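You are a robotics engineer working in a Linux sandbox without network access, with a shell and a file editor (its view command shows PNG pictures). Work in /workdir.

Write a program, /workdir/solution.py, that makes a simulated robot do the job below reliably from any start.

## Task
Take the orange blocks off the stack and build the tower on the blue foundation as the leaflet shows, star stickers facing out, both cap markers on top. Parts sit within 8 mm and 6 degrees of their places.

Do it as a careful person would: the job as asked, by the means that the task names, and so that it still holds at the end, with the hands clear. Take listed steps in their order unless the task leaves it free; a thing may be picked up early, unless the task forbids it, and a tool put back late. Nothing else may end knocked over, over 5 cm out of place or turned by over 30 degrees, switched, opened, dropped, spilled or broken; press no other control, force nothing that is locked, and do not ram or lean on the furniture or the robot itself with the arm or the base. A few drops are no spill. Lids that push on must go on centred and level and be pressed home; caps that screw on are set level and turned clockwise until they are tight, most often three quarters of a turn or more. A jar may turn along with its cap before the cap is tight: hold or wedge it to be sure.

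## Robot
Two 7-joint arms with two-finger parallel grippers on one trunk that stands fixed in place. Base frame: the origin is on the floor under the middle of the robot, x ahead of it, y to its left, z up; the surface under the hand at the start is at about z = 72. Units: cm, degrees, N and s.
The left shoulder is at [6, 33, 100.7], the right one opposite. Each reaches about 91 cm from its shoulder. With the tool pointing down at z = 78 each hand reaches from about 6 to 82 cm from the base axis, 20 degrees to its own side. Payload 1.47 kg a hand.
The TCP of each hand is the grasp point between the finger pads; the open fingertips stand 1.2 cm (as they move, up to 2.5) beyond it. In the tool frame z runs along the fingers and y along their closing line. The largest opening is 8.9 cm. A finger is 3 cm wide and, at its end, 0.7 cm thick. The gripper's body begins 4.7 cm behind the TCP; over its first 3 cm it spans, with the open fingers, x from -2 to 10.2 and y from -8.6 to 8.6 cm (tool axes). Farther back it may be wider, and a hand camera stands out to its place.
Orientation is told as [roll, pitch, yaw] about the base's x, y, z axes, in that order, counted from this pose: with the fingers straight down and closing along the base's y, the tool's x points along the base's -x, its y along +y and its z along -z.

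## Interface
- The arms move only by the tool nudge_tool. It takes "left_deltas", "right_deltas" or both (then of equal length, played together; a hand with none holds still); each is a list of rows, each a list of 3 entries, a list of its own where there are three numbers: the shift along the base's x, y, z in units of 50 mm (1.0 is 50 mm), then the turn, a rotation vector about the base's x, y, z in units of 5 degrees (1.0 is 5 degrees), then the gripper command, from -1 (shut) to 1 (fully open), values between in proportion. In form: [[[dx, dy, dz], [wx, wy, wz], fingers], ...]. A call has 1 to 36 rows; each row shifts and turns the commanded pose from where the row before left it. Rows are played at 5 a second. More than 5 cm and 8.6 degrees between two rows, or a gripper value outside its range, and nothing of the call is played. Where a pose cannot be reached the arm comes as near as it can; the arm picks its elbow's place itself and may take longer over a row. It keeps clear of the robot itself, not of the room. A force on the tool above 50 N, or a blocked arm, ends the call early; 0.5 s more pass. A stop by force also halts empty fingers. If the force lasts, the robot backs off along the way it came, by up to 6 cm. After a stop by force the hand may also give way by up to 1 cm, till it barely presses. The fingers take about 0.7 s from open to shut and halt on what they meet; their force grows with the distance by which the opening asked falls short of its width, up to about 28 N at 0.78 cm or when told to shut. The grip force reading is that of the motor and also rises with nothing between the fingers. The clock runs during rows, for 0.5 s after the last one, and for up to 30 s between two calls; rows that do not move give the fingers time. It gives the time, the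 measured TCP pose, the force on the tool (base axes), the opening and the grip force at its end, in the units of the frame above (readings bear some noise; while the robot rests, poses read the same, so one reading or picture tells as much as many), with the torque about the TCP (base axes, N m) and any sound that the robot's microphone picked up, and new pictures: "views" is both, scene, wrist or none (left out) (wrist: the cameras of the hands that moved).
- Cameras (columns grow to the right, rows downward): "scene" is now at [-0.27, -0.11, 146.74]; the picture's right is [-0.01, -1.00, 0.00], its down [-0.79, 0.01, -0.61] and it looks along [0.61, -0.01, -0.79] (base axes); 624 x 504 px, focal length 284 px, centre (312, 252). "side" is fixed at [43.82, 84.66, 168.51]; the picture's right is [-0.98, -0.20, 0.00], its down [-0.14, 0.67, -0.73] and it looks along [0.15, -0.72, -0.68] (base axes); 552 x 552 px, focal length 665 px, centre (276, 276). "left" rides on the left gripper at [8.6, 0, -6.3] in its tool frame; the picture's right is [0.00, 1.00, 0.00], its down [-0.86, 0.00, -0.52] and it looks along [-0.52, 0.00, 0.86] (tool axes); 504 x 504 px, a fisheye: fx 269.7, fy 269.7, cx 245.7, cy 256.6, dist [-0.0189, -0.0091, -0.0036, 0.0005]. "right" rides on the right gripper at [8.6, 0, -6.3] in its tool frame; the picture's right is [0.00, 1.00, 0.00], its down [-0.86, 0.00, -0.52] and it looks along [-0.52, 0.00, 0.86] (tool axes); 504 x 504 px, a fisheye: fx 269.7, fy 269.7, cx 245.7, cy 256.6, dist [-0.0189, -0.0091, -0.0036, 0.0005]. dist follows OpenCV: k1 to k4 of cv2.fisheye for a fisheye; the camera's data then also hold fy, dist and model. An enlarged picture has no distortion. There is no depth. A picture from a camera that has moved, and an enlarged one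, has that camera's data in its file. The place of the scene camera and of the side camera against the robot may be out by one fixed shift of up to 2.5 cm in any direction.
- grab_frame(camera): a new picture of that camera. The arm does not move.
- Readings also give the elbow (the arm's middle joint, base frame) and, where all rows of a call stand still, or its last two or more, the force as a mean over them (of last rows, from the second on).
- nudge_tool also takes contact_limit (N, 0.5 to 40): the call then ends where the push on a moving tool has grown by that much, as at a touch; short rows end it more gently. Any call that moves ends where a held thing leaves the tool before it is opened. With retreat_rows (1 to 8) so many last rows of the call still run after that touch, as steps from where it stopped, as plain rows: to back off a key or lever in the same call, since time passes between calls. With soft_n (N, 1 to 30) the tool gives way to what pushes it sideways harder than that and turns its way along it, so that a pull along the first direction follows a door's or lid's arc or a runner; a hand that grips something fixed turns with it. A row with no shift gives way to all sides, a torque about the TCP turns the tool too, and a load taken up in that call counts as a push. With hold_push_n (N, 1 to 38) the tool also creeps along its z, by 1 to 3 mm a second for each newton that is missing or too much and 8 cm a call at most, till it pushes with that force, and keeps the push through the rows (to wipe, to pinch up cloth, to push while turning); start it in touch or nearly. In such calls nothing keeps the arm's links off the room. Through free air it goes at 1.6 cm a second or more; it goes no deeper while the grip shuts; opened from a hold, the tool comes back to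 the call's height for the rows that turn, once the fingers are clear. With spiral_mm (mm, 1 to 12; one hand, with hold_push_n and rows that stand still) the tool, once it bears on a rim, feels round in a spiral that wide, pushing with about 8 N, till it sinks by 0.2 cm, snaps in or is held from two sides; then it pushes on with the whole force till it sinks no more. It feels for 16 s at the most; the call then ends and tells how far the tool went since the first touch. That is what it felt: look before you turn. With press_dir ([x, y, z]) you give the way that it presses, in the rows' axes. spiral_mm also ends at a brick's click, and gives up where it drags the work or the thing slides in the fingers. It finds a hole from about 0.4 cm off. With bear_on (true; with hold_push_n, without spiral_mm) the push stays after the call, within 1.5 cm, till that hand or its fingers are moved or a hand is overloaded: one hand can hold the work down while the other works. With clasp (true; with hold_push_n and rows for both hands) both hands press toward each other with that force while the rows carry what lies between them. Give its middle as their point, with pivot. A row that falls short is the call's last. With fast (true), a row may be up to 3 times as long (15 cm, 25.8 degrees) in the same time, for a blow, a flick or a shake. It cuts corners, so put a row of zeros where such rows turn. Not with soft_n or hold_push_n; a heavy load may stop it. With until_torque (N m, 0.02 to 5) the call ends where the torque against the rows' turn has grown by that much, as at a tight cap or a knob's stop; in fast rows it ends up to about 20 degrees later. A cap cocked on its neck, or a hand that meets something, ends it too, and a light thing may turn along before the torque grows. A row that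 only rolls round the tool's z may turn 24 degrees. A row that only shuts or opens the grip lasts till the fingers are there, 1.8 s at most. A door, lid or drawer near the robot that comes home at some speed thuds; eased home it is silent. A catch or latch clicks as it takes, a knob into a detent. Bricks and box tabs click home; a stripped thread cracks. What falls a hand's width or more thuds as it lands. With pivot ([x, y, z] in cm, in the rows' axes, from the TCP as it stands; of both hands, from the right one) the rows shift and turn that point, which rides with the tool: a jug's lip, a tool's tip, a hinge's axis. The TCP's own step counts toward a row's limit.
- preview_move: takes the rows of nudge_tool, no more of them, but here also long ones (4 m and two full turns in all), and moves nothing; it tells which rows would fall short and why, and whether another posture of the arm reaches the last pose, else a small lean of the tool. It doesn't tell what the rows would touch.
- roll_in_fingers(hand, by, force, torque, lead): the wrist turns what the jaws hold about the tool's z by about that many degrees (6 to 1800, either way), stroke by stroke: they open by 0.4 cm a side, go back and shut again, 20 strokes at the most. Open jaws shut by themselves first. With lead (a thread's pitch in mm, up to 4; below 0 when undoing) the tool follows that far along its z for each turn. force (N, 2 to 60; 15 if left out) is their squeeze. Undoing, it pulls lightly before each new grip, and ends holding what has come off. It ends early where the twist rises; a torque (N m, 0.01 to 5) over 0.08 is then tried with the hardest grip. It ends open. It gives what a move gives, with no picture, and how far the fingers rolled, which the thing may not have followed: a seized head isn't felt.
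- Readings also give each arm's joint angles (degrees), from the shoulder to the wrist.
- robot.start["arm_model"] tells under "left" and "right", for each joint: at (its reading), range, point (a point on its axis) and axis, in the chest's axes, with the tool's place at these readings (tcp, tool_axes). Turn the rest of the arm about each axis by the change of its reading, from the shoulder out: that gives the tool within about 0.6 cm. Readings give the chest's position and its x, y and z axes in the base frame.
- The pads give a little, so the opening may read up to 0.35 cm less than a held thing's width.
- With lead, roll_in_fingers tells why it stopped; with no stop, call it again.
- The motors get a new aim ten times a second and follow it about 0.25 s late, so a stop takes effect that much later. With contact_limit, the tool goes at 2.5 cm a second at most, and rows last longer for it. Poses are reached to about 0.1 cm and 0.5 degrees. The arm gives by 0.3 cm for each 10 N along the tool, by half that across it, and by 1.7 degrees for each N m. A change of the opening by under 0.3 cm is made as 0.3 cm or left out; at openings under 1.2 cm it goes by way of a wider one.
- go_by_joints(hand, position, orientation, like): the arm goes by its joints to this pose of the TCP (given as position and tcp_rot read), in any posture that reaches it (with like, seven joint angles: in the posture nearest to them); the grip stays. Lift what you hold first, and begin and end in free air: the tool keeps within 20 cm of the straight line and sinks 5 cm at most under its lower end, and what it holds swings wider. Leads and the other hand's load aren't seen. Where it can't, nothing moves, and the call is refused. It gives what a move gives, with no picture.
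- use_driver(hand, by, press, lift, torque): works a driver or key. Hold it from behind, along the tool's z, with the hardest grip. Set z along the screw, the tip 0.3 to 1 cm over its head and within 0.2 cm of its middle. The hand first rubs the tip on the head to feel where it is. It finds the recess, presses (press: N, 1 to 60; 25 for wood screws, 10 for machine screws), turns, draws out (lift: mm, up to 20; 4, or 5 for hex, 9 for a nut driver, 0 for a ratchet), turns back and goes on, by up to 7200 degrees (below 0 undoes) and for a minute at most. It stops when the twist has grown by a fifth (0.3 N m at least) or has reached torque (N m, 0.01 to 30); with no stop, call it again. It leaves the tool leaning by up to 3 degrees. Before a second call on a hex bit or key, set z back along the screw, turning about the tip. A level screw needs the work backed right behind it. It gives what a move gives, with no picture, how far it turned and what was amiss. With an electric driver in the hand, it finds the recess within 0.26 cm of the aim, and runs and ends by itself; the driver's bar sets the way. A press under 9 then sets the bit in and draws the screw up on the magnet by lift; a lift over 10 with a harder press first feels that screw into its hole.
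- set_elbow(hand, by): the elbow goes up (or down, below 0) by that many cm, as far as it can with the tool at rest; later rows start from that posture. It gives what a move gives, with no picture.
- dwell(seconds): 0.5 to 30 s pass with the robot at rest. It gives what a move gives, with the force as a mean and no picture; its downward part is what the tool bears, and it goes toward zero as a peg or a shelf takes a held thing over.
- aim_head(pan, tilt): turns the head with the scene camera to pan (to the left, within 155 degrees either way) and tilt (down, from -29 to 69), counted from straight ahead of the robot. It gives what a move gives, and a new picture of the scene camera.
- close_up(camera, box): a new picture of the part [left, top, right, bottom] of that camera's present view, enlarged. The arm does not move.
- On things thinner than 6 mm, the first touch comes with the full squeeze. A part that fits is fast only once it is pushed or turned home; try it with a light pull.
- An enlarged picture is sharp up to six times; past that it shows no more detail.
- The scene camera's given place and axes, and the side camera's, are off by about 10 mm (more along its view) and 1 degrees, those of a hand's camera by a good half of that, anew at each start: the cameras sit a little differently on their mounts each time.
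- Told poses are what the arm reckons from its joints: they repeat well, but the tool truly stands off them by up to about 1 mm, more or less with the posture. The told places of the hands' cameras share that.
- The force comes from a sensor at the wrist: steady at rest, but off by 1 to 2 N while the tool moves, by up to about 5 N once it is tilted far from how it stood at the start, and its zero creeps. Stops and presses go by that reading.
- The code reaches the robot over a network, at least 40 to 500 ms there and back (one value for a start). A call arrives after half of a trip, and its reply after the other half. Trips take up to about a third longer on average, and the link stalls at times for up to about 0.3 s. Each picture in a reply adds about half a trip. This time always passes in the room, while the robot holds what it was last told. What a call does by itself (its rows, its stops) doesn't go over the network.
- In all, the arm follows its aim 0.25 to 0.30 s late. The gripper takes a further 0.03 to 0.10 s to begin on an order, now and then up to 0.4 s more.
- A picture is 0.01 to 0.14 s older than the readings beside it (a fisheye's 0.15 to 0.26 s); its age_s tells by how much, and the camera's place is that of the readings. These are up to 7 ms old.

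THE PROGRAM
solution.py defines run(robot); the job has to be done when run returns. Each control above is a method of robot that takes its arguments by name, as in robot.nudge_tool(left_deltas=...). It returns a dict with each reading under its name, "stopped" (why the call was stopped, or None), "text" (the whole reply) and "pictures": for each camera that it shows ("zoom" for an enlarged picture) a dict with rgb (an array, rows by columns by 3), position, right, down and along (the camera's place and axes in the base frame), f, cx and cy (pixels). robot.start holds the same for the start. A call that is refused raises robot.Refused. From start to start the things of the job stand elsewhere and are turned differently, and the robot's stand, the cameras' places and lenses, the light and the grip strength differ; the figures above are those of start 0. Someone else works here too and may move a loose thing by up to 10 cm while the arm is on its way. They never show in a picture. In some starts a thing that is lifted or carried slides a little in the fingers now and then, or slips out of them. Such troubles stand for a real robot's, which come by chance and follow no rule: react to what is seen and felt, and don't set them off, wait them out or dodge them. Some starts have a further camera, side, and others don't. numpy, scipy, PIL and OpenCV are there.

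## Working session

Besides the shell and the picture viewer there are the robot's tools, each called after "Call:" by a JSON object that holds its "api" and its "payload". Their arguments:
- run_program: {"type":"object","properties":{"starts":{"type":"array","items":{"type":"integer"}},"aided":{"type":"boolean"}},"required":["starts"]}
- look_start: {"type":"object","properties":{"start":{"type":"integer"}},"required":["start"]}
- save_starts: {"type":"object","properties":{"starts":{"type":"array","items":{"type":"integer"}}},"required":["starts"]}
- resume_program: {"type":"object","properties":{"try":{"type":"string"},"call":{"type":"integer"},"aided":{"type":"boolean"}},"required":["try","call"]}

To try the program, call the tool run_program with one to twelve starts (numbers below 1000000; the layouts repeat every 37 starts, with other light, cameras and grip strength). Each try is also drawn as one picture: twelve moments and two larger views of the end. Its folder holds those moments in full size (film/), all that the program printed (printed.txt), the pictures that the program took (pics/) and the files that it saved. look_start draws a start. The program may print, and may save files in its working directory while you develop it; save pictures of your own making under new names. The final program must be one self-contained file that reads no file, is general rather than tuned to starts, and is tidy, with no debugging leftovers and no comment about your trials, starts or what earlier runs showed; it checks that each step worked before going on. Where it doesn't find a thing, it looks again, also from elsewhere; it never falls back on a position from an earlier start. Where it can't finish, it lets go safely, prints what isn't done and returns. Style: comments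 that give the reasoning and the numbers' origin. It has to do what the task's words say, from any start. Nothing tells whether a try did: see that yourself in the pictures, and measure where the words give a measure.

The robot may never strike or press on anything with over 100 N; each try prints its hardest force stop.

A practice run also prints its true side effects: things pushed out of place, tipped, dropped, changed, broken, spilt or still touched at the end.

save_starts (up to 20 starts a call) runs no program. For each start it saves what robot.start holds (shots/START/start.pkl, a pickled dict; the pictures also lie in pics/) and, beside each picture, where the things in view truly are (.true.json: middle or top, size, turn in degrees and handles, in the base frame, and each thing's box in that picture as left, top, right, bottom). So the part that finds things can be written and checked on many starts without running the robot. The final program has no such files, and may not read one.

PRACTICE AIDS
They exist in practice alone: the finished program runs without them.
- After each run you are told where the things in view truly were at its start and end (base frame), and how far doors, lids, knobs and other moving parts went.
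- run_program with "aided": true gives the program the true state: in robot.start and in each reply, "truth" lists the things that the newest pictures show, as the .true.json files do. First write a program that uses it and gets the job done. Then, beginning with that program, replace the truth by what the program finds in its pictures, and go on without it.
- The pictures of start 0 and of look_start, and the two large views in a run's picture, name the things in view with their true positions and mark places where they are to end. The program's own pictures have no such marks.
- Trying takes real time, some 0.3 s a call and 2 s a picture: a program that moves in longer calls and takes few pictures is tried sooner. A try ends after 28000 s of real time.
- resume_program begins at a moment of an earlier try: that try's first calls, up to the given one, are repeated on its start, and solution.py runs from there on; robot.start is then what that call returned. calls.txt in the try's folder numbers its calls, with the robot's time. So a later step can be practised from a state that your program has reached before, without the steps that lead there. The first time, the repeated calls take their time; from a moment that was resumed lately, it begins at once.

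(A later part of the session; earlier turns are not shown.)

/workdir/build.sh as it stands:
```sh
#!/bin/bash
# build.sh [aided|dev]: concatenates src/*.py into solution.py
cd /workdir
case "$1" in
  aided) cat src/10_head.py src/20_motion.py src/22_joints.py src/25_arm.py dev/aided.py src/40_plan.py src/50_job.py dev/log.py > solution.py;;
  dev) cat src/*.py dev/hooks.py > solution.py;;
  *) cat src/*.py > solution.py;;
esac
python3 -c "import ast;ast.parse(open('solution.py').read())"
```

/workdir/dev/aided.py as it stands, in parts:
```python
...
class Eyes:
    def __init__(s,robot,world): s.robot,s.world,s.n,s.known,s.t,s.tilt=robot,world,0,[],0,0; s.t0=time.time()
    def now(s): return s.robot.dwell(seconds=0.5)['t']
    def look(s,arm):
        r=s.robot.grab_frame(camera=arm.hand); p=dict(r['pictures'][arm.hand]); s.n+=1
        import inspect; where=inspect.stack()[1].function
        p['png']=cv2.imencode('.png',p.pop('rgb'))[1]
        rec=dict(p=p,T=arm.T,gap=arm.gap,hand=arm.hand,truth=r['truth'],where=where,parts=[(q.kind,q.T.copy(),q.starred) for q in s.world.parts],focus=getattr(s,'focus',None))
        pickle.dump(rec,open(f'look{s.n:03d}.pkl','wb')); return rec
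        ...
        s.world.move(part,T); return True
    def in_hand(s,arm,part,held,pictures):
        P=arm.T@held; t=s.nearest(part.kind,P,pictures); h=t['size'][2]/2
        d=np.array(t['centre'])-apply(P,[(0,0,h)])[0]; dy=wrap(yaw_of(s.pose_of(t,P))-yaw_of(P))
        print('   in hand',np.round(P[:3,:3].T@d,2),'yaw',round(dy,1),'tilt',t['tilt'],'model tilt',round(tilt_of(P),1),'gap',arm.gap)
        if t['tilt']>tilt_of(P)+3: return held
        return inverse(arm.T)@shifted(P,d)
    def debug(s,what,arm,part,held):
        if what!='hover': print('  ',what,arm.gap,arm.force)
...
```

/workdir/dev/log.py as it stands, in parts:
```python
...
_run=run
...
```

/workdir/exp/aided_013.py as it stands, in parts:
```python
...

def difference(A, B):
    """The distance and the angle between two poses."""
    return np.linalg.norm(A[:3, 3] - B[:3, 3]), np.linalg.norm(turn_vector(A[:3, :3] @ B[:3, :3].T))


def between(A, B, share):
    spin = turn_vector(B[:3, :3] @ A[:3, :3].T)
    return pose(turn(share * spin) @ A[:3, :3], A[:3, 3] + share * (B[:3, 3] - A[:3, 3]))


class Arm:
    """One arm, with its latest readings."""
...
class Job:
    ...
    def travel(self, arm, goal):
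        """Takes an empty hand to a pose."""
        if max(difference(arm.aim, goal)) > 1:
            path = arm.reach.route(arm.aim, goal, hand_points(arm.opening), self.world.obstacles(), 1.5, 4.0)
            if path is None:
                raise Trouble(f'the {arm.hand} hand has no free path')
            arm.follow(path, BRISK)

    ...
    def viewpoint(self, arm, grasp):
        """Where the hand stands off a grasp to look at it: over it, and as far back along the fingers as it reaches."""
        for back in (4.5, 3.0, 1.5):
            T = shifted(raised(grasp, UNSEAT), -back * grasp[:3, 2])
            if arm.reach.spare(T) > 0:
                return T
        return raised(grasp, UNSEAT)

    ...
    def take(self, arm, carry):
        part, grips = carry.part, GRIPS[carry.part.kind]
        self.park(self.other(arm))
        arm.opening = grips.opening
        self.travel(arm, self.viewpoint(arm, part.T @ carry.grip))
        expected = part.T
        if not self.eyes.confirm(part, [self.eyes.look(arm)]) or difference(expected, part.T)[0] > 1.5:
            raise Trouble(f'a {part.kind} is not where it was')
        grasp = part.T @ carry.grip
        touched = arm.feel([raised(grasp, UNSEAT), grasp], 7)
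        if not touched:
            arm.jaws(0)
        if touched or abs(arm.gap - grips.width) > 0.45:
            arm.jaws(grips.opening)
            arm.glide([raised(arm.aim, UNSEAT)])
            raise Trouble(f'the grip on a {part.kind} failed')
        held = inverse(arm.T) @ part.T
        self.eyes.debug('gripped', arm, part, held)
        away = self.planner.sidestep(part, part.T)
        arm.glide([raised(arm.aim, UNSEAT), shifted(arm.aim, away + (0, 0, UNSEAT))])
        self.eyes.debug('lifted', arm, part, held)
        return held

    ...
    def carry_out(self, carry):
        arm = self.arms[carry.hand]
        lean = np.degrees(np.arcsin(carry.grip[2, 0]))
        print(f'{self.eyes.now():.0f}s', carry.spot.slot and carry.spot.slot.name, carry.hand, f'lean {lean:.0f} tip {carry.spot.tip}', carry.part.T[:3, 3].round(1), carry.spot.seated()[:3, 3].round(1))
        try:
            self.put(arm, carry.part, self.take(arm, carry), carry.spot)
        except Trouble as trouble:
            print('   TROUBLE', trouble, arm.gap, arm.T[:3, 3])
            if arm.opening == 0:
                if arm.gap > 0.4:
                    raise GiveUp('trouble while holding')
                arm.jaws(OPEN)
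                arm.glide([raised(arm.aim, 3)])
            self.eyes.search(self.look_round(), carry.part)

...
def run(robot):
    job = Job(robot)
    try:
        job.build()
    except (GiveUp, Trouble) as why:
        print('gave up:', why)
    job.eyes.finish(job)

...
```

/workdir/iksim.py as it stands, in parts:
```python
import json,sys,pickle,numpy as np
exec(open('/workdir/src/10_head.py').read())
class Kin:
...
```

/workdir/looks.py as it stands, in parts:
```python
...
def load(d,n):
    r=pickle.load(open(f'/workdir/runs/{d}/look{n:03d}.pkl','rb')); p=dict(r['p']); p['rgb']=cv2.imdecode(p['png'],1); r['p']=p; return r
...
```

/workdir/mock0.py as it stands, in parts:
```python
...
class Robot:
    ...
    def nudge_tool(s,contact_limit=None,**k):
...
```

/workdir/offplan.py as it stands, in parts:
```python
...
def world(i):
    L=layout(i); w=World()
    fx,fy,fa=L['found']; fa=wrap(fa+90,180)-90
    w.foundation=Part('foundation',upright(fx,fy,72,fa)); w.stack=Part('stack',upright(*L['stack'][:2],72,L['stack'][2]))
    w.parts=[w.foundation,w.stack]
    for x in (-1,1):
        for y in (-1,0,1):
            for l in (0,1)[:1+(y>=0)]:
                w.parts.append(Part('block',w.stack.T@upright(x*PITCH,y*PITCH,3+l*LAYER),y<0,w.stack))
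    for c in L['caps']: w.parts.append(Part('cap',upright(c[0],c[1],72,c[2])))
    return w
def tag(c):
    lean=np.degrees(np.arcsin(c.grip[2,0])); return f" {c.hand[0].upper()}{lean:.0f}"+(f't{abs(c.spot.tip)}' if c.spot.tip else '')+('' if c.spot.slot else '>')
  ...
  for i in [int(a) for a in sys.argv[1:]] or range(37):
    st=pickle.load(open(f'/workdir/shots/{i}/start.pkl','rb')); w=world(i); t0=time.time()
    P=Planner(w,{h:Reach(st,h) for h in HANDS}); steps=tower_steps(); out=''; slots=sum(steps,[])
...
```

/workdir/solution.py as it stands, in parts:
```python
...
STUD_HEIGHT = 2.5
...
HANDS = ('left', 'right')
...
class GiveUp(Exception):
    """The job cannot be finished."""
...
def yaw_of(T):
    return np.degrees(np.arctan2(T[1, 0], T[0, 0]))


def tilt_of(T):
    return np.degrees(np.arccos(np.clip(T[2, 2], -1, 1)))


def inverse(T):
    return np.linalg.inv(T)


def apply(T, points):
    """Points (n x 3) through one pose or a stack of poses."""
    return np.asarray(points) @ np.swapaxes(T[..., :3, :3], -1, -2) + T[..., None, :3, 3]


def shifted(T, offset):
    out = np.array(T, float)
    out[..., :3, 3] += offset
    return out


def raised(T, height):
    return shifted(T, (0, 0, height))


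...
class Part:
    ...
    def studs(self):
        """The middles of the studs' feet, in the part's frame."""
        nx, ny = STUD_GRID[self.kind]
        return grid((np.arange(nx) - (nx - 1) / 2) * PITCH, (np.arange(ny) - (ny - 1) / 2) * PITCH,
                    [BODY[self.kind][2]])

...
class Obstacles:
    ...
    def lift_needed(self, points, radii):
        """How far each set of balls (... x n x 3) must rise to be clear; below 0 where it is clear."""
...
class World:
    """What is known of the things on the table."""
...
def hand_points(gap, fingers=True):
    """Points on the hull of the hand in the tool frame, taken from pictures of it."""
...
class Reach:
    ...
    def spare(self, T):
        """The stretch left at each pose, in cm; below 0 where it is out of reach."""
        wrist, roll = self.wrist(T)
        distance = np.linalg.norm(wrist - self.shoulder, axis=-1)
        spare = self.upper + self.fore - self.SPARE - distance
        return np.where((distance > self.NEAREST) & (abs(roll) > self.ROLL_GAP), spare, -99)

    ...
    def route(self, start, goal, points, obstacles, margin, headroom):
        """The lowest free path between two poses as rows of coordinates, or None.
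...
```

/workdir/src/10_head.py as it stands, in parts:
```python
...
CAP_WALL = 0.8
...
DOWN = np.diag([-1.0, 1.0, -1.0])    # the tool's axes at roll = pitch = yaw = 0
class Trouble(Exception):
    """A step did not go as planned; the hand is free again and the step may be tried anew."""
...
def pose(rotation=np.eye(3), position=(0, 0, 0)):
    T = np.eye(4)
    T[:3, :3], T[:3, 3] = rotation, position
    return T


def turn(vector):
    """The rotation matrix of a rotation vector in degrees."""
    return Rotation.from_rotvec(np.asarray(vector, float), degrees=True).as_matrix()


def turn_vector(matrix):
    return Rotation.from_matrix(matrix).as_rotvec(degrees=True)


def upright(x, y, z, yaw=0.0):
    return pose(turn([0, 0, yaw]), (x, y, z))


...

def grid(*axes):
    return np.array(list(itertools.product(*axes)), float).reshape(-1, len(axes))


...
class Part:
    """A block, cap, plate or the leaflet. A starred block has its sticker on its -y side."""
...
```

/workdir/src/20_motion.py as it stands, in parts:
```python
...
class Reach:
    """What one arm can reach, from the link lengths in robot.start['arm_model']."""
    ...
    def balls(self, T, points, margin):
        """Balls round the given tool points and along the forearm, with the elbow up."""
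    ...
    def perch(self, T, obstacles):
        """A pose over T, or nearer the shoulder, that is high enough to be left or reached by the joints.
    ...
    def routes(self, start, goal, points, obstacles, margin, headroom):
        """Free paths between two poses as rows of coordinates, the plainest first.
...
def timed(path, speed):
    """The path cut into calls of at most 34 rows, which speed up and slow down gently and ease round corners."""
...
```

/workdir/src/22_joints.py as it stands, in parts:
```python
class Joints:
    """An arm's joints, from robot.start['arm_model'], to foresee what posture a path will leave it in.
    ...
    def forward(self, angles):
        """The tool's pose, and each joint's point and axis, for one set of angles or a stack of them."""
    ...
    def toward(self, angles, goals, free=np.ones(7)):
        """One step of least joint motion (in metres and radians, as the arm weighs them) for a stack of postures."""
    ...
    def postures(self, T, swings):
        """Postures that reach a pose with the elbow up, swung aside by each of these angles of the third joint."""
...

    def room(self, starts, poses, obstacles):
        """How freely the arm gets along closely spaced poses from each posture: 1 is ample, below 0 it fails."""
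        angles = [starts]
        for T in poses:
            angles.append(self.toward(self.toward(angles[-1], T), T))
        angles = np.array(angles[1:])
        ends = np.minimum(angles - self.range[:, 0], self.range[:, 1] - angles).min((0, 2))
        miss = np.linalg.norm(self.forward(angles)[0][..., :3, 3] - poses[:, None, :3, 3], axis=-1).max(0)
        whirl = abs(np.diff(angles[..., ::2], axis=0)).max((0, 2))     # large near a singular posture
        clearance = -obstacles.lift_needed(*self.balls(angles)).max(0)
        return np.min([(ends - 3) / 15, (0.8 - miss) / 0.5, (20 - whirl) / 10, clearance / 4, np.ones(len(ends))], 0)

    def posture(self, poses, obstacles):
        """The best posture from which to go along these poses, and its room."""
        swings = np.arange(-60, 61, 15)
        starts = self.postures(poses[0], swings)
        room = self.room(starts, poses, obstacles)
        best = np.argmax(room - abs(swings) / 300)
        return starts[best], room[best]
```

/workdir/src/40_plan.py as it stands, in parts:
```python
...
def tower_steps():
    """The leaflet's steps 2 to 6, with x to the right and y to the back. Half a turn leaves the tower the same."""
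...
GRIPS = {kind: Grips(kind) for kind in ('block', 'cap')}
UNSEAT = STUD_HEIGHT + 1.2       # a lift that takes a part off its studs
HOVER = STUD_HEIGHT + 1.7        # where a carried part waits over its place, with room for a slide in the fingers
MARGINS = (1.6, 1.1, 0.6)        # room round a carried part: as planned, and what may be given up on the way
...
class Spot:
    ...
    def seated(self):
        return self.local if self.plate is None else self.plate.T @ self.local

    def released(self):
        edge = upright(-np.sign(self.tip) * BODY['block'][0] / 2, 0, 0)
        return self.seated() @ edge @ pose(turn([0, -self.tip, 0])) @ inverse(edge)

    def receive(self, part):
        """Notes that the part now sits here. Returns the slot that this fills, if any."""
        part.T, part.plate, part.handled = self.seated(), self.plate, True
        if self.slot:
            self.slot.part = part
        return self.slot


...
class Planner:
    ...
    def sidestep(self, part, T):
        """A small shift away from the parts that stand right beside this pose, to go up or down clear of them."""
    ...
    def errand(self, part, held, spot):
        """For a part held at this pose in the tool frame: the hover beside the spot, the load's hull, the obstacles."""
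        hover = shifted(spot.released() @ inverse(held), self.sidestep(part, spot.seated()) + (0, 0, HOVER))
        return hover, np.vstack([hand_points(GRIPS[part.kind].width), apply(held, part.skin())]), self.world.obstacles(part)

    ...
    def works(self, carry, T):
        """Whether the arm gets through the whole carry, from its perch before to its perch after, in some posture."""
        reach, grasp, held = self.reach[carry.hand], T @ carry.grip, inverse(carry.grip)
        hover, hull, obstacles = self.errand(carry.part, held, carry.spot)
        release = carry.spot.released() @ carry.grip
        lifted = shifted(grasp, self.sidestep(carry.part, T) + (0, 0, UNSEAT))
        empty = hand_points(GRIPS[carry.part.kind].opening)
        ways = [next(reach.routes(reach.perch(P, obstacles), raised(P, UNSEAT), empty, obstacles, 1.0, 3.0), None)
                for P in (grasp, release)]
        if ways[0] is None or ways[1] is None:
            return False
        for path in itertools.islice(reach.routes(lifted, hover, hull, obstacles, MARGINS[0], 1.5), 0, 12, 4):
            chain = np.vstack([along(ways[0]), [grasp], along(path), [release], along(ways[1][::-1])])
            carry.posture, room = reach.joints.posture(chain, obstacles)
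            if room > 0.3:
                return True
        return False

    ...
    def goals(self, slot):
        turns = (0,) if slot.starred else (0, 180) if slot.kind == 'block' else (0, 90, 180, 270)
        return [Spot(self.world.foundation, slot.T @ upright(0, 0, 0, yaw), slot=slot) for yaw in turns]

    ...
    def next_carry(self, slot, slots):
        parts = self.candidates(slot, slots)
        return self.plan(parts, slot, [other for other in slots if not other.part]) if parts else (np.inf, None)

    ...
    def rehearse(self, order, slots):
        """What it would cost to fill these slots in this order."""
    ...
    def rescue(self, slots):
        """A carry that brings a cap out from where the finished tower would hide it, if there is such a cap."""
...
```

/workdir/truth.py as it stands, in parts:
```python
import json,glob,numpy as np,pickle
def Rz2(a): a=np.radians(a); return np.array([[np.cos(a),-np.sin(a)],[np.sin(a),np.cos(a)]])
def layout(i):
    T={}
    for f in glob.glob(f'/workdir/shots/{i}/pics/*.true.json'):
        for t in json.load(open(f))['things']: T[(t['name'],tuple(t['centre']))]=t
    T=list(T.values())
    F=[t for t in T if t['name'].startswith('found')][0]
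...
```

```bash
cd /workdir && cat > src/25_arm.py <<'E'


# ---------------------------------------------------------------- moving an arm

OPEN = 8.9                       # the largest opening of the jaws
BRISK, STEADY, SLOW = 4.0, 3.0, 0.8      # cm per row: empty, carrying, and close to things


class Arm:
    """One arm, with its latest readings."""

    def __init__(self, robot, hand):
        self.robot, self.hand, self.reach = robot, hand, Reach(robot.start, hand)
        self.note(robot.start)
        self.aim = self.T            # the commanded pose, from which the next rows count
        self.opening = OPEN          # the commanded opening

    def note(self, reply):
        tilt = Rotation.from_euler('xyz', reply[f'{self.hand}_tcp_rot'], degrees=True).as_matrix()
        self.T = pose(tilt @ DOWN, reply[f'{self.hand}_position'])
        self.gap = reply[f'{self.hand}_finger_gap']
        self.force = np.array(reply[f'{self.hand}_contact_force'])
        self.angles = np.array(reply[f'{self.hand}_joint angles'], float)

    def holding(self):
        return self.opening == 0 and self.gap > CAP_WALL / 2

    def settle(self, aim):
        """The tool scatters round its aim by 0.1 cm and 0.5 degrees; only a clear miss is taken over in full."""
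        distance, angle = difference(aim, self.T)
        self.aim = between(aim, self.T, 1.0 if distance > 0.5 or angle > 2 else 0.25)

    def play(self, poses, **options):
        """One call through the given poses. Returns why it was stopped, or None."""
        poses = [self.aim, *poses]
        fingers = float(np.clip(2 * self.opening / OPEN - 1, -1, 1))
        rows = [[((B[:3, 3] - A[:3, 3]) / 5).tolist(), (turn_vector(B[:3, :3] @ A[:3, :3].T) / 5).tolist(), fingers]
                for A, B in itertools.pairwise(poses)]
        reply = self.robot.nudge_tool(**{f'{self.hand}_deltas': rows}, **options)
        self.note(reply)
        aim = poses[-1]
        if reply['stopped']:         # the command then stays where the tool got to on its way
            passed = [between(A, B, share) for A, B in itertools.pairwise(poses) for share in np.linspace(0, 1, 9)]
            aim = min(passed, key=lambda P: np.dot(difference(P, self.T), (1, 0.3)))
        self.settle(aim)
        return reply['stopped']

    def through(self, poses):
        """One call through free air."""
        stopped = self.play(poses)
        if stopped:
            raise Trouble(f'the {self.hand} arm was stopped: {stopped}')
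        distance, angle = difference(self.T, poses[-1])
        if distance > 1.5 or angle > 4:
            raise Trouble(f'the {self.hand} arm fell short by {distance:.1f} cm and {angle:.0f} degrees')

    def follow(self, path, speed):
        for piece in timed(path, speed):
            self.through(piece[1:])

    def swing(self, angles):
        """Goes by the joints to a posture. Returns whether it got there."""
        goal = self.reach.joints.forward(angles)[0]
        try:
            reply = self.robot.go_by_joints(
                hand=self.hand, position=goal[:3, 3].tolist(), like=angles.tolist(),
                orientation=Rotation.from_matrix(goal[:3, :3] @ DOWN).as_euler('xyz', degrees=True).tolist())
        except self.robot.Refused:
            return False
        self.note(reply)
        self.settle(goal)
        return not reply['stopped']

    def legs(self, goals, step):
        """Poses along straight legs from the commanded pose through the goals."""
        poses = []
        for A, B in itertools.pairwise([self.aim, *goals]):
            count = int(max(np.multiply(difference(A, B), (1, 0.5))) / step) + 1
            poses += [between(A, B, k / count) for k in range(1, count + 1)]
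        return poses if len(poses) <= 36 else self.legs(goals, 1.2 * step)

    def feel(self, goals, force):
        """Goes through nearby poses and stops at a touch of that force. Returns why it stopped, or None."""
        return self.play(self.legs(goals, 0.45), contact_limit=force)     # guarded rows go 0.5 cm at most

    def glide(self, goals, speed=SLOW):
        """Goes through nearby poses in free air."""
        self.through(self.legs(goals, speed))

    def jaws(self, opening):
        self.opening = opening
        self.play([self.aim] * 2)    # the first row lasts till the fingers are there, the second lets them settle
E
python3 - <<'E'
p='/workdir/src/10_head.py'; s=open(p).read()
s=s.replace('''def grid(*axes):''','''def difference(A, B):
    """The distance and the angle between two poses."""
    return np.linalg.norm(A[:3, 3] - B[:3, 3]), np.linalg.norm(turn_vector(A[:3, :3] @ B[:3, :3].T))


def between(A, B, share):
    spin = turn_vector(B[:3, :3] @ A[:3, :3].T)
    return pose(turn(share * spin) @ A[:3, :3], A[:3, 3] + share * (B[:3, 3] - A[:3, 3]))


def grid(*axes):''')
open(p,'w').write(s)
E
cat > /tmp/t1.py <<'E'
import pickle,time
exec(''.join(open(f'/workdir/src/{f}').read() for f in ('10_head.py','20_motion.py','22_joints.py')))
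def tool_pose(position, camera_side, lean=0.0):
    return pose(turn([0, 0, camera_side + 180]) @ turn([0, lean, 0]) @ DOWN, position)
st=pickle.load(open('/workdir/shots/0/start.pkl','rb'))
np.set_printoptions(precision=0,suppress=True,linewidth=150)
for h,s in (('left',1),):
    J=Joints(st,h)
    for x,y,z,c,l in ((30,42,126,-25,50),(34,44,126,-30,50),(34,46,128,-35,45),(36,44,126,-35,50),(32,48,126,-90,30),(32,48,126,-70,40)):
        T=tool_pose((x,y*s,z),c*s,l); q=J.postures(T,(0,-25,25))
        for a in q:
            b=J.balls(a)[0]; print((x,y,z,c,l),a,b.min(0),b.max(0))
E
python3 /tmp/t1.py; python3 - <<'E'
import sys; sys.path.insert(0,'/workdir')
from truth import *
L=[layout(i) for i in range(37)]
for k in('found','stack'): a=np.array([l[k] for l in L]); print(k,a.min(0),a.max(0))
a=np.array([c for l in L for c in l['caps']]); print(a.min(0),a.max(0))
E
```

```text
(30, 42, 126, -25, 50) [-74. -51.   0. 123.  53. 108. -82.] [ -3.  13. 123.] [ 11.  45. 144.]
(30, 42, 126, -25, 50) [ 19. -74. -25. 129.  -6.  75. -25.] [-19.  40. 112.] [  8.  53. 138.]
(30, 42, 126, -25, 50) [-150.  -63.   25.  118.   77.  157. -108.] [ 13.  20. 117.] [ 30.  47. 144.]
(34, 44, 126, -30, 50) [-63. -42.   0. 119.  51. 100. -82.] [ -5.  17. 126.] [ 15.  49. 144.]
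(34, 44, 126, -30, 50) [ -4. -53. -25. 123.  20.  76. -54.] [-16.  30. 121.] [ 13.  53. 141.]
(34, 44, 126, -30, 50) [-144.  -57.   25.  114.   80.  151. -104.] [ 13.  19. 119.] [ 28.  47. 146.]
(34, 46, 128, -35, 45) [-63. -33.   0. 107.  47. 106. -84.] [ -3.  21. 128.] [ 17.  52. 148.]
(34, 46, 128, -35, 45) [-11. -41. -25. 110.  25.  89. -64.] [-12.  29. 125.] [ 15.  55. 146.]
(34, 46, 128, -35, 45) [-120.  -41.   25.  104.   67.  133. -100.] [ 12.  20. 125.] [ 20.  50. 149.]
(36, 44, 126, -35, 50) [-59. -37.   0. 116.  51. 100. -84.] [ -4.  19. 127.] [ 18.  51. 144.]
(36, 44, 126, -35, 50) [ -7. -46. -25. 120.  26.  79. -63.] [-13.  30. 123.] [ 16.  53. 142.]
(36, 44, 126, -35, 50) [-119.  -46.   25.  113.   72.  132. -100.] [ 13.  18. 123.] [ 20.  49. 146.]
(32, 48, 126, -90, 30) [ -50.   -8.    0.   77.   25.  131. -126.] [  4.  31. 130.] [ 28.  59. 151.]
(32, 48, 126, -90, 30) [ -20.   -9.  -25.   78.   23.  129. -122.] [  3.  32. 130.] [ 28.  60. 151.]
(32, 48, 126, -90, 30) [ -79.   -8.   25.   77.   28.  133. -130.] [  5.  31. 130.] [ 29.  59. 151.]
(32, 48, 126, -70, 40) [ -60.  -13.    0.   88.   38.  127. -113.] [  2.  30. 130.] [ 23.  61. 149.]
(32, 48, 126, -70, 40) [ -27.  -16.  -25.   89.   33.  122. -106.] [ -1.  31. 130.] [ 22.  61. 149.]
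(32, 48, 126, -70, 40) [ -93.  -15.   25.   87.   43.  132. -118.] [  5.  29. 130.] [ 24.  60. 150.]
found [  39.3  -32.  -180. ] [ 73.8   4.5 178. ]
stack [ 51.28333333  11.75       -19.84069808] [66.01666667 44.03333333 12.55883694]
[  29.6  -69.  -178. ] [ 79.3  -8.  176. ]
```

```bash
cd /workdir && cat > src/50_job.py <<'E'


# ---------------------------------------------------------------- the job

def tool_pose(arm, x, y, z, camera_side, lean):
    """The left hand with its camera to that side (a bearing) and its fingers leaning that way; the right mirrors it."""
    side = np.sign(arm.reach.shoulder[1])
    return pose(turn([0, 0, side * camera_side + 180]) @ turn([0, lean, 0]) @ DOWN, (x, side * y, z))


PARKED = (34, 48, 126, -60, 45)          # out of the other arm's way, with the middle of the table in view
# High views of the whole table. The hand turns widely between them, which shows how its camera sits.
ROUND = (PARKED, (42, 44, 124, 120, 0), (44, 44, 124, 0, 35), (44, 16, 124, -40, 40), (46, 8, 124, -90, 0))
SLIDE_PER_GAP = 4.0                      # the stud's taper: the jaws close by 1 mm as it slides out by 4 mm


class Job:
    def __init__(self, robot):
        self.arms = {hand: Arm(robot, hand) for hand in HANDS}
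        self.world = World()
        self.eyes = Eyes(robot, self.world, self.arms)
        self.planner = Planner(self.world, {hand: arm.reach for hand, arm in self.arms.items()})
        self.steps = tower_steps()
        self.slots = [slot for step in self.steps for slot in step]

    # ---- getting about

    def other(self, arm):
        return self.arms[HANDS[arm.hand == HANDS[0]]]

    def go(self, arm, goal):
        """Takes an empty hand to a pose along a free path."""
        if max(difference(arm.aim, goal)) > 1:
            path = arm.reach.route(arm.angles, arm.aim, goal, hand_points(arm.opening), self.world.obstacles(), 1.0, 3.0)
            if path is None:
                raise Trouble(f'the {arm.hand} hand has no free path')
            arm.follow(path, BRISK)

    def travel(self, arm, goal, posture=None):
        """Takes an empty hand up, over by its joints, and down to a pose, so that it arrives in a chosen posture."""
        obstacles, joints = self.world.obstacles(), arm.reach.joints
        self.go(arm, arm.reach.perch(arm.aim, obstacles))
        if posture is None:
            posture = joints.postures(arm.reach.perch(goal, obstacles), [0])[0]
        home = joints.postures(tool_pose(arm, 42, 36, 128, 0, 0), [0])[0]
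        # A wide swing can be refused, as the tool would stray too far from the straight line; smaller ones are not.
        for stops in ([posture], [(arm.angles + posture) / 2, posture], [home, posture]):
            if all(joints.clear_between(arm.angles, stop, obstacles) and arm.swing(stop) for stop in stops):
                return self.go(arm, goal)
        raise Trouble(f'the {arm.hand} arm cannot change its posture')

    def park(self, arm):
        goal = tool_pose(arm, *PARKED)
        if max(difference(arm.aim, goal)) > 3:
            self.travel(arm, goal)

    def look_round(self):
        views = []
        for arm in self.arms.values():
            self.park(self.other(arm))
            if arm.opening < OPEN:
                self.go(arm, arm.reach.perch(arm.aim, self.world.obstacles()))
                arm.jaws(OPEN)
            for place in ROUND:
                self.travel(arm, tool_pose(arm, *place))
                views.append(self.eyes.look(arm))
        return views

    def viewpoint(self, arm, grasp):
        """Where the hand stands off a grasp to look at it: over it, and as far back along the fingers as it reaches."""
        for back in (4.5, 3.0, 1.5):
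            T = shifted(raised(grasp, UNSEAT), -back * grasp[:3, 2])
            if arm.reach.spare(T) > 0:
                return T
        return raised(grasp, UNSEAT)

    # ---- one carry

    def take(self, arm, carry):
        """Grips the part and lifts it off its studs."""
        part, grips = carry.part, GRIPS[carry.part.kind]
        self.park(self.other(arm))
        arm.opening = grips.opening
        self.travel(arm, self.viewpoint(arm, part.T @ carry.grip), carry.posture)
        if arm.gap < grips.opening - 0.3 or arm.gap > grips.opening + 0.3:
            arm.jaws(grips.opening)
        expected = part.T
        if not self.eyes.confirm(part, [self.eyes.look(arm)]) or difference(expected, part.T)[0] > 1.5:
            raise Trouble(f'a {part.kind} is not where it was')
        grasp = part.T @ carry.grip
        touched = arm.feel([raised(grasp, UNSEAT), grasp], 7)
        if not touched:
            arm.jaws(0)
        if touched or abs(arm.gap - grips.width) > 0.45:
            arm.jaws(grips.opening)
            arm.glide([raised(arm.aim, UNSEAT)])
            raise Trouble(f'the grip on a {part.kind} failed')
        arm.load, arm.held, first_gap = part, inverse(arm.T) @ part.T, arm.gap
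        self.eyes.debug('gripped', arm)
        arm.glide([raised(arm.aim, UNSEAT)])
        slide = SLIDE_PER_GAP * max(first_gap - arm.gap, 0)
        arm.held = inverse(arm.T) @ raised(arm.T @ arm.held, -slide)
        self.eyes.debug('lifted', arm)
        arm.glide([raised(arm.aim, slide), shifted(arm.aim, self.planner.sidestep(part, part.T) + (0, 0, slide))])

    def bring(self, arm, spot):
        """Carries the load to its hover beside the spot."""
        hover, hull, obstacles = self.planner.errand(arm.load, arm.held, spot)
        for margin in MARGINS:
            path = arm.reach.route(arm.angles, arm.aim, hover, hull, obstacles, margin, 1.5)
            if path is not None:
                return arm.follow(path, STEADY)
        raise Trouble(f'the {arm.load.kind} has no free path')

    def put(self, arm, spot):
        """Sets the load down on a spot and lets go."""
        part = arm.load
        for _ in range(3):
            expected = spot.seated()
            self.bring(arm, spot)
            views = [self.eyes.look(arm), self.eyes.look(self.other(arm))]
            self.eyes.in_hand(arm, views)
            if spot.plate and not self.eyes.confirm(spot.plate, views):
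                raise Trouble(f'the {spot.plate.kind} is not where it was')
            if difference(expected, spot.seated())[0] < 1.2:
                break
        goal = spot.released() @ inverse(arm.held)
        # A socket takes a stud from 6 mm off; should it ride on the stud all the same, places that far round are tried.
        for offset in ((0, 0), (0.5, 0), (-0.5, 0), (0, 0.5), (0, -0.5)):
            aim = shifted(goal, spot.seated()[:3, :2] @ offset)
            stopped = arm.feel([raised(aim, HOVER), raised(aim, -0.8)], 5)
            print('   seat', np.round(arm.T[:3, 3] - goal[:3, 3], 2), arm.force, arm.gap, (stopped or '')[:40])
            if not arm.holding():
                raise Trouble(f'the {part.kind} slipped out')
            if arm.T[2, 3] - goal[2, 3] < STUD_HEIGHT / 2:
                break
            arm.glide([raised(arm.aim, max(goal[2, 3] + HOVER - arm.aim[2, 3], 0.3))])
        else:
            raise Trouble(f'the {part.kind} does not go onto its studs')
        arm.load = None
        arm.jaws(OPEN if spot.tip else GRIPS[part.kind].opening)
        spot.receive(part)
        arm.glide([raised(arm.aim, UNSEAT), self.viewpoint(arm, arm.aim)], 1.2)
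        self.eyes.confirm(part, [self.eyes.look(arm)])
        error = inverse(spot.seated()) @ part.T
        print('   placed', np.round(error[:3, 3], 2), round(yaw_of(error), 1), self.eyes.tilt)

    def carry_out(self, carry):
        arm, part = self.arms[carry.hand], carry.part
        lean = np.degrees(np.arcsin(carry.grip[2, 0]))
        print(f'{self.eyes.now():.0f}s', carry.spot.slot and carry.spot.slot.name, carry.hand, f'lean {lean:.0f} tip {carry.spot.tip}', carry.part.T[:3, 3].round(1), carry.spot.seated()[:3, 3].round(1))
        try:
            self.take(arm, carry)
            self.put(arm, carry.spot)
        except Trouble as trouble:
            print('   TROUBLE', trouble, arm.gap, arm.T[:3, 3])
            if arm.holding():
                raise GiveUp('trouble while holding')
            if arm.load:
                arm.load = None
                arm.jaws(OPEN)
                arm.glide([raised(arm.aim, 3)])
            self.eyes.search(self.look_round(), carry.part)

    def build(self):
        self.eyes.discover(self.look_round())
        for step in self.steps:
            for slot in min((step, step[::-1]), key=lambda order: self.planner.rehearse(order, self.slots)):
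                for attempt in range(6):
                    carry = (slot.kind == 'block' and self.planner.rescue(self.slots)) or self.planner.next_carry(slot, self.slots)[1]
                    if carry is None:
                        raise GiveUp('no plan')
                    self.carry_out(carry)
                    if slot.part:
                        break
        self.eyes.search(self.look_round(), None)
        for arm in self.arms.values():
            self.park(arm)


def run(robot):
    job = Job(robot)
    try:
        job.build()
    except (GiveUp, Trouble) as why:
        print('gave up:', why)
    job.eyes.finish(job)
E
python3 - <<'E'
p='/workdir/src/22_joints.py'; s=open(p).read()
s=s.replace('''    def room(self,''','''    def clear_between(self, first, last, obstacles):
        """Whether the hand and the links pass clear of things as all joints turn evenly between two postures."""
        angles = np.linspace(first, last, 25)
        hand = apply(self.forward(angles)[0], hand_points(OPEN))
        return max(obstacles.lift_needed(hand, 1.5).max(), obstacles.lift_needed(*self.balls(angles)).max()) < 0

    def room(self,''')
open(p,'w').write(s)
p='/workdir/src/25_arm.py'; s=open(p).read()
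s=s.replace('''        self.opening = OPEN          # the commanded opening
''','''        self.opening = OPEN          # the commanded opening
        self.load = self.held = None     # the part in the fingers, and its pose in the tool frame
''')
open(p,'w').write(s)
p='/workdir/dev/aided.py'; s=open(p).read()
s=s.replace("def __init__(s,robot,world): s.robot,","def __init__(s,robot,world,arms): s.arms=arms; s.robot,")
s=s.replace("focus=getattr(s,'focus',None))","focus=getattr(s,'focus',None),arms={h:dict(T=a.T,gap=a.gap,angles=a.angles,held=a.held,load=s.world.parts.index(a.load) if a.load else None) for h,a in s.arms.items()})")
s=s.replace("""    def in_hand(s,arm,part,held,pictures):
""","""    def in_hand(s,arm,pictures):
        part,held=arm.load,arm.held
""").replace("""        if t['tilt']>tilt_of(P)+3: return held
        return inverse(arm.T)@shifted(P,d)""","""        if t['tilt']<tilt_of(P)+3: arm.held=inverse(arm.T)@shifted(P,d)""").replace("def debug(s,what,arm,part,held):","def debug(s,what,arm):")
open(p,'w').write(s)
E
cat > mock0.py <<'E'
import pickle,sys,io,contextlib as cl
exec(open('/workdir/solution.py').read())
src=open('/workdir/offplan.py').read(); exec(src[src.index('from truth'):src.index('def tag')])
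class Refused(Exception): pass
class Robot:
    Refused=Refused
    def __init__(s,i):
        s.start=pickle.load(open(f'/workdir/shots/{i}/start.pkl','rb')); s.r=dict(s.start); s.t=0; s.i=i; s.width=5.3; s.J={h:Joints(s.start,h) for h in HANDS}
        s.q={h:np.array(s.start[h+'_joint angles'],float) for h in HANDS}; s.aim={h:s.J[h].forward(s.q[h])[0] for h in HANDS}
    def out(s,h):
        T=s.J[h].forward(s.q[h])[0]; s.r[h+'_position']=T[:3,3]; s.r[h+'_tcp_rot']=Rotation.from_matrix(T[:3,:3]@DOWN).as_euler('xyz',degrees=True); s.r[h+'_joint angles']=s.q[h]; s.r['stopped']=None; return s.r
    def go_by_joints(s,hand,position,orientation,like):
        s.t+=abs(s.q[hand]-like).max()/50+1; s.q[hand]=np.array(like); s.aim[hand]=s.J[hand].forward(s.q[hand])[0]; return s.out(hand)
    def nudge_tool(s,contact_limit=None,**k):
        for key,rows in k.items():
            h=key.split('_')[0]; assert 1<=len(rows)<=36; J=s.J[h]
            for d,w,g in rows:
                assert np.linalg.norm(d)<=1 and np.linalg.norm(w)*5<=8.6,(d,w)
                for _ in range(2):
                    A=s.aim[h]; s.aim[h]=pose(turn(2.5*np.array(w))@A[:3,:3],A[:3,3]+2.5*np.array(d))
                    for _ in range(2): s.q[h]=np.clip(J.toward(s.q[h][None],s.aim[h])[0],*J.range.T)
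            s.t+=len(rows)*.2+.6; s.r[h+'_finger_gap']=max(4.45*(g+1),s.width if g==-1 else 0)
        return s.out(h)
class Eyes:
    tilt=0
    def __init__(s,robot,w,arms): s.robot,s.w=robot,w
    def now(s): return s.robot.t
    def look(s,arm): return None
    def discover(s,p): vars(s.w).update(vars(world(s.robot.i)))
    def confirm(s,part,p): s.robot.width=0.8 if part.kind=='cap' else 5.3; return True
    def in_hand(s,arm,p): pass
    def debug(s,*a): pass
    def search(s,*a): pass
    def finish(s,j): print('done',round(s.robot.t))
for i in [int(a) for a in sys.argv[1:]] or range(37):
    o=io.StringIO()
    with cl.redirect_stdout(o): _run(Robot(i))
    print(i,[l for l in o.getvalue().split('\n') if 'TROUBLE' in l or 'gave' in l or 'done' in l],flush=True)
E
./build.sh aided; (python3 mock0.py $(seq 0 2 36) > /tmp/a.txt 2>&1 & python3 mock0.py $(seq 1 2 35) > /tmp/b.txt 2>&1; wait; sort -n /tmp/a.txt /tmp/b.txt | cut -c1-250)
```

```text
0 ['   TROUBLE the right arm cannot change its posture 8.89 [ 34.  48. 126.]', 'gave up: the right arm cannot change its posture', 'done 79']
1 ['   TROUBLE the right arm cannot change its posture 8.87 [ 34.  48. 126.]', 'gave up: the right arm cannot change its posture', 'done 79']
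2 ['   TROUBLE the left arm cannot change its posture 7.4 [ 42.  36. 128.]', '   TROUBLE the left arm cannot change its posture 8.9 [ 42.  36. 128.]', '   TROUBLE the left arm cannot change its posture 8.9 [ 42.  36. 128.]', '   TROUBLE the left arm 
3 ['   TROUBLE the right arm cannot change its posture 8.88 [ 34.  48. 126.]', 'gave up: the right arm cannot change its posture', 'done 47']
4 ['   TROUBLE the right arm cannot change its posture 8.9 [ 34.  48. 126.]', 'gave up: the right arm cannot change its posture', 'done 49']
5 ['   TROUBLE the right arm cannot change its posture 8.88 [ 34.  48. 126.]', 'gave up: the right arm cannot change its posture', 'done 79']
6 ['   TROUBLE the right arm cannot change its posture 8.88 [ 34.  48. 126.]', 'gave up: the right arm cannot change its posture', 'done 47']
7 ['   TROUBLE the right arm cannot change its posture 8.88 [ 34.  48. 126.]', 'gave up: the right arm cannot change its posture', 'done 45']
8 ['   TROUBLE the right arm cannot change its posture 8.87 [ 34.  48. 126.]', 'gave up: the right arm cannot change its posture', 'done 129']
9 ['   TROUBLE the right arm cannot change its posture 8.88 [ 34.  48. 126.]', 'gave up: the right arm cannot change its posture', 'done 45']
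10 ['   TROUBLE the left arm cannot change its posture 7.4 [ 42.  36. 128.]', '   TROUBLE the left arm cannot change its posture 8.9 [ 42.  36. 128.]', '   TROUBLE the left arm cannot change its posture 8.9 [ 42.  36. 128.]', '   TROUBLE the left arm
11 ['   TROUBLE the right arm cannot change its posture 8.88 [ 34.  48. 126.]', 'gave up: the right arm cannot change its posture', 'done 47']
12 ['   TROUBLE the right arm cannot change its posture 8.89 [ 34.  48. 126.]', 'gave up: the right arm cannot change its posture', 'done 47']
13 ['   TROUBLE the left arm cannot change its posture 7.4 [ 42.  36. 128.]', '   TROUBLE the left arm cannot change its posture 8.9 [ 42.  36. 128.]', '   TROUBLE the left arm cannot change its posture 8.9 [ 42.  36. 128.]', '   TROUBLE the left arm
14 ['   TROUBLE the right arm cannot change its posture 8.89 [ 34.  48. 126.]', 'gave up: the right arm cannot change its posture', 'done 79']
15 ['   TROUBLE the right arm cannot change its posture 8.89 [ 34.  48. 126.]', 'gave up: the right arm cannot change its posture', 'done 80']
16 ['   TROUBLE the right arm cannot change its posture 8.87 [ 34.  48. 126.]', 'gave up: the right arm cannot change its posture', 'done 132']
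17 ['   TROUBLE the right arm cannot change its posture 8.88 [ 34.  48. 126.]', 'gave up: the right arm cannot change its posture', 'done 47']
18 ['   TROUBLE the right arm cannot change its posture 8.88 [ 34.  48. 126.]', 'gave up: the right arm cannot change its posture', 'done 74']
19 ['   TROUBLE the right arm cannot change its posture 8.88 [ 34.  48. 126.]', 'gave up: the right arm cannot change its posture', 'done 71']
20 ['   TROUBLE the right arm cannot change its posture 8.89 [ 34.  48. 126.]', 'gave up: the right arm cannot change its posture', 'done 77']
21 ['   TROUBLE the right arm cannot change its posture 8.88 [ 34.  48. 126.]', 'gave up: the right arm cannot change its posture', 'done 47']
22 ['   TROUBLE the right arm cannot change its posture 8.88 [ 34.  48. 126.]', 'gave up: the right arm cannot change its posture', 'done 47']
23 ['   TROUBLE the right arm cannot change its posture 8.88 [ 34.  48. 126.]', 'gave up: the right arm cannot change its posture', 'done 47']
24 ['   TROUBLE the right arm cannot change its posture 8.9 [ 34.  48. 126.]', 'gave up: the right arm cannot change its posture', 'done 76']
25 ['   TROUBLE the right arm cannot change its posture 8.88 [ 34.  48. 126.]', 'gave up: the right arm cannot change its posture', 'done 79']
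26 ['   TROUBLE the right arm cannot change its posture 8.88 [ 34.  48. 126.]', 'gave up: the right arm cannot change its posture', 'done 45']
27 ['   TROUBLE the right arm cannot change its posture 8.89 [ 34.  48. 126.]', 'gave up: the right arm cannot change its posture', 'done 47']
28 ['   TROUBLE the right arm cannot change its posture 8.9 [ 34.  48. 126.]', 'gave up: the right arm cannot change its posture', 'done 48']
29 ['   TROUBLE the right arm cannot change its posture 8.88 [ 34.  48. 126.]', 'gave up: the right arm cannot change its posture', 'done 47']
30 ['   TROUBLE the right arm cannot change its posture 8.89 [ 34.  48. 126.]', 'gave up: the right arm cannot change its posture', 'done 47']
31 ['   TROUBLE the right arm cannot change its posture 8.88 [ 34.  48. 126.]', 'gave up: the right arm cannot change its posture', 'done 45']
32 ['   TROUBLE the right arm cannot change its posture 8.9 [ 34.  48. 126.]', 'gave up: the right arm cannot change its posture', 'done 77']
33 ['   TROUBLE the right arm cannot change its posture 8.9 [ 34.  48. 126.]', 'gave up: the right arm cannot change its posture', 'done 110']
34 ['   TROUBLE the right arm cannot change its posture 8.88 [ 34.  48. 126.]', 'gave up: the right arm cannot change its posture', 'done 77']
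35 ['   TROUBLE the right arm cannot change its posture 8.88 [ 34.  48. 126.]', 'gave up: the right arm cannot change its posture', 'done 44']
36 ['   TROUBLE the right arm cannot change its posture 8.88 [ 34.  48. 126.]', 'gave up: the right arm cannot change its posture', 'done 79']
```

```bash
cd /workdir && cat > /tmp/t2.py <<'E'
import sys
src=open('/workdir/mock0.py').read(); exec(src[:src.index('for i in [int')])
np.set_printoptions(precision=0,suppress=True,linewidth=170)
def cb(self, first, last, obstacles):
    angles = np.linspace(first, last, 25)
    hand = apply(self.forward(angles)[0], hand_points(OPEN)); b=self.balls(angles)
    a,c=obstacles.lift_needed(hand, 1.5).max(), obstacles.lift_needed(*b).max()
    if max(a,c)>=0: print(first,last,round(a),round(c),hand.min((0,1)),b[0].min((0,1)),obstacles.walls)
    return max(a,c)<0
Joints.clear_between=cb
_run(Robot(int(sys.argv[1])))
E
python3 /tmp/t2.py 3 | head -8; python3 /tmp/t2.py 2 | head -12
```

```text
39s step 2, block 4 left lean 40 tip 0 [50. 33. 85.] [ 75. -13.  75.]
[ 32.  11.   0.  56.  -0. 113. -58.] [ -62.  -16.    0.   95.   44.  121. -105.] 99 -50 [ 19. -69. 121.] [  1. -60. 128.] (88, -68)
[-15.  -3.   0.  75.  22. 117. -81.] [ -62.  -16.    0.   95.   44.  121. -105.] 99 -52 [ 19. -69. 121.] [  1. -60. 130.] (88, -68)
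[ -5.  -8.   0.  71.   0. 117.  -5.] [ -62.  -16.    0.   95.   44.  121. -105.] 99 -52 [ 19. -69. 122.] [  1. -60. 130.] (88, -68)
   TROUBLE the right arm cannot change its posture 8.88 [ 34.  48. 126.]
[ -5.  -8.   0.  71.   0. 117.  -5.] [ -62.  -16.    0.   95.   44.  121. -105.] 99 -52 [ 19. -69. 122.] [  1. -60. 130.] (88, -68)
[-33. -12.   0.  83.  22. 119. -55.] [ -62.  -16.    0.   95.   44.  121. -105.] 99 -52 [ 19. -69. 122.] [  1. -60. 130.] (88, -68)
[ -5.  -8.   0.  71.   0. 117.  -5.] [ -62.  -16.    0.   95.   44.  121. -105.] 99 -52 [ 19. -69. 122.] [  1. -60. 130.] (88, -68)
36s step 2, block 4 right lean 12 tip 0 [44. 25. 85.] [ 71. -25.  75.]
   seat [ 0.  0. -1.] [0. 0. 0.] 5.3 
   placed [0. 0. 0.] 0.0 0
64s step 2, block 3 left lean 30 tip 0 [64. 22. 85.] [ 61. -23.  75.]
   seat [ 0. -0. -1.] [0. 0. 0.] 5.3 
   placed [0. 0. 0.] 0.0 0
98s step 2, block 2 left lean 0 tip 0 [45. 36. 85.] [ 51. -21.  75.]
   seat [ 0. -0. -1.] [0. 0. 0.] 5.3 
   placed [0. 0. 0.] 0.0 0
130s step 2, block 1 left lean 0 tip 0 [66. 33. 85.] [ 41. -19.  75.]
[  29.   30.   28.   62.  -14.   91. -137.] [ -0.  15.   0.  97.  -0.  69. -98.] 3 -21 [ 37. -20.  97.] [ 18.  -7. 123.] (88, np.float64(-72.4414755689441))
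[  14.   22.   14.   79.   -7.   80. -118.] [ -0.  15.   0.  97.  -0.  69. -98.] 3 -21 [50.  1. 97.] [ 18.   8. 123.] (88, np.float64(-72.4414755689441))Traceback (most recent call last):
  File "/tmp/t2.py", line 11, in <module>
    _run(Robot(int(sys.argv[1])))
    ~~~~^^^^^^^^^^^^^^^^^^^^^^^^^
  File "<string>", line 1110, in run
  File "<string>", line 1099, in build
  File "<string>", line 1079, in carry_out
  File "<string>", line 1010, in take
  File "<string>", line 974, in travel
  File "<string>", line 974, in <genexpr>
  File "/tmp/t2.py", line 8, in cb
    if max(a,c)>=0: print(first,last,round(a),round(c),hand.min((0,1)),b[0].min((0,1)),obstacles.walls)
                    ~~~~~^^^^^^^^^^^^^^^^^^^^^^^^^^^^^^^^^^^^^^^^^^^^^^^^^^^^^^^^^^^^^^^^^^^^^^^^^^^^^^
BrokenPipeError: [Errno 32] Broken pipe
```

```bash
cd /workdir && python3 - <<'E'
p='/workdir/src/40_plan.py'; s=open(p).read()
s=s.replace('''        ways = [next(reach.routes(reach.perch(P, obstacles), raised(P, UNSEAT), empty, obstacles, 1.0, 3.0), None)
                for P in (grasp, release)]
''','''        perches = [reach.perch(P, self.world.obstacles()) for P in (grasp, raised(release, 9))]
        ways = [next(reach.routes(perch, raised(P, UNSEAT), empty, obstacles, 1.0, 3.0), None)
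                for perch, P in zip(perches, (grasp, release))]
''')
open(p,'w').write(s)
p='/workdir/src/50_job.py'; s=open(p).read()
s=s.replace("PARKED = (34, 48, 126, -60, 45) ","PARKED = (34, 44, 126, -60, 45) ")
open(p,'w').write(s)
p='/workdir/offplan.py'; s=open(p).read()
s=s.replace("    return w\n","    if i==34: w.parts.append(Part('leaflet',upright(80.6,-54,72)))\n    else: w.parts.append(Part('leaflet',upright(95,-75,72)))\n    return w\n")
open(p,'w').write(s)
E
./build.sh aided; (python3 mock0.py $(seq 0 2 36) > /tmp/a.txt 2>&1 & python3 mock0.py $(seq 1 2 35) > /tmp/b.txt 2>&1; wait; sort -n /tmp/a.txt /tmp/b.txt | cut -c1-250)
```

```text
0 ['done 445']
1 ['done 439']
2 ['done 447']
3 ['done 452']
4 ['done 438']
5 ['done 438']
6 ['done 448']
7 ['done 427']
8 ['done 431']
9 ['done 425']
10 ['done 461']
11 ['done 443']
12 ['done 486']
13 ['done 491']
14 ['done 434']
15 ['done 497']
16 ['done 427']
17 ['done 425']
18 ['done 442']
19 ['done 438']
20 ['done 448']
21 ['done 437']
22 ['done 439']
23 ['done 432']
24 ['done 450']
25 ['done 485']
26 ['done 434']
27 ['done 438']
28 ['done 450']
29 ['done 437']
30 ['done 444']
31 ['done 462']
32 ['done 438']
33 ['done 441']
34 ['done 431']
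35 ['done 425']
36 ['done 456']
```

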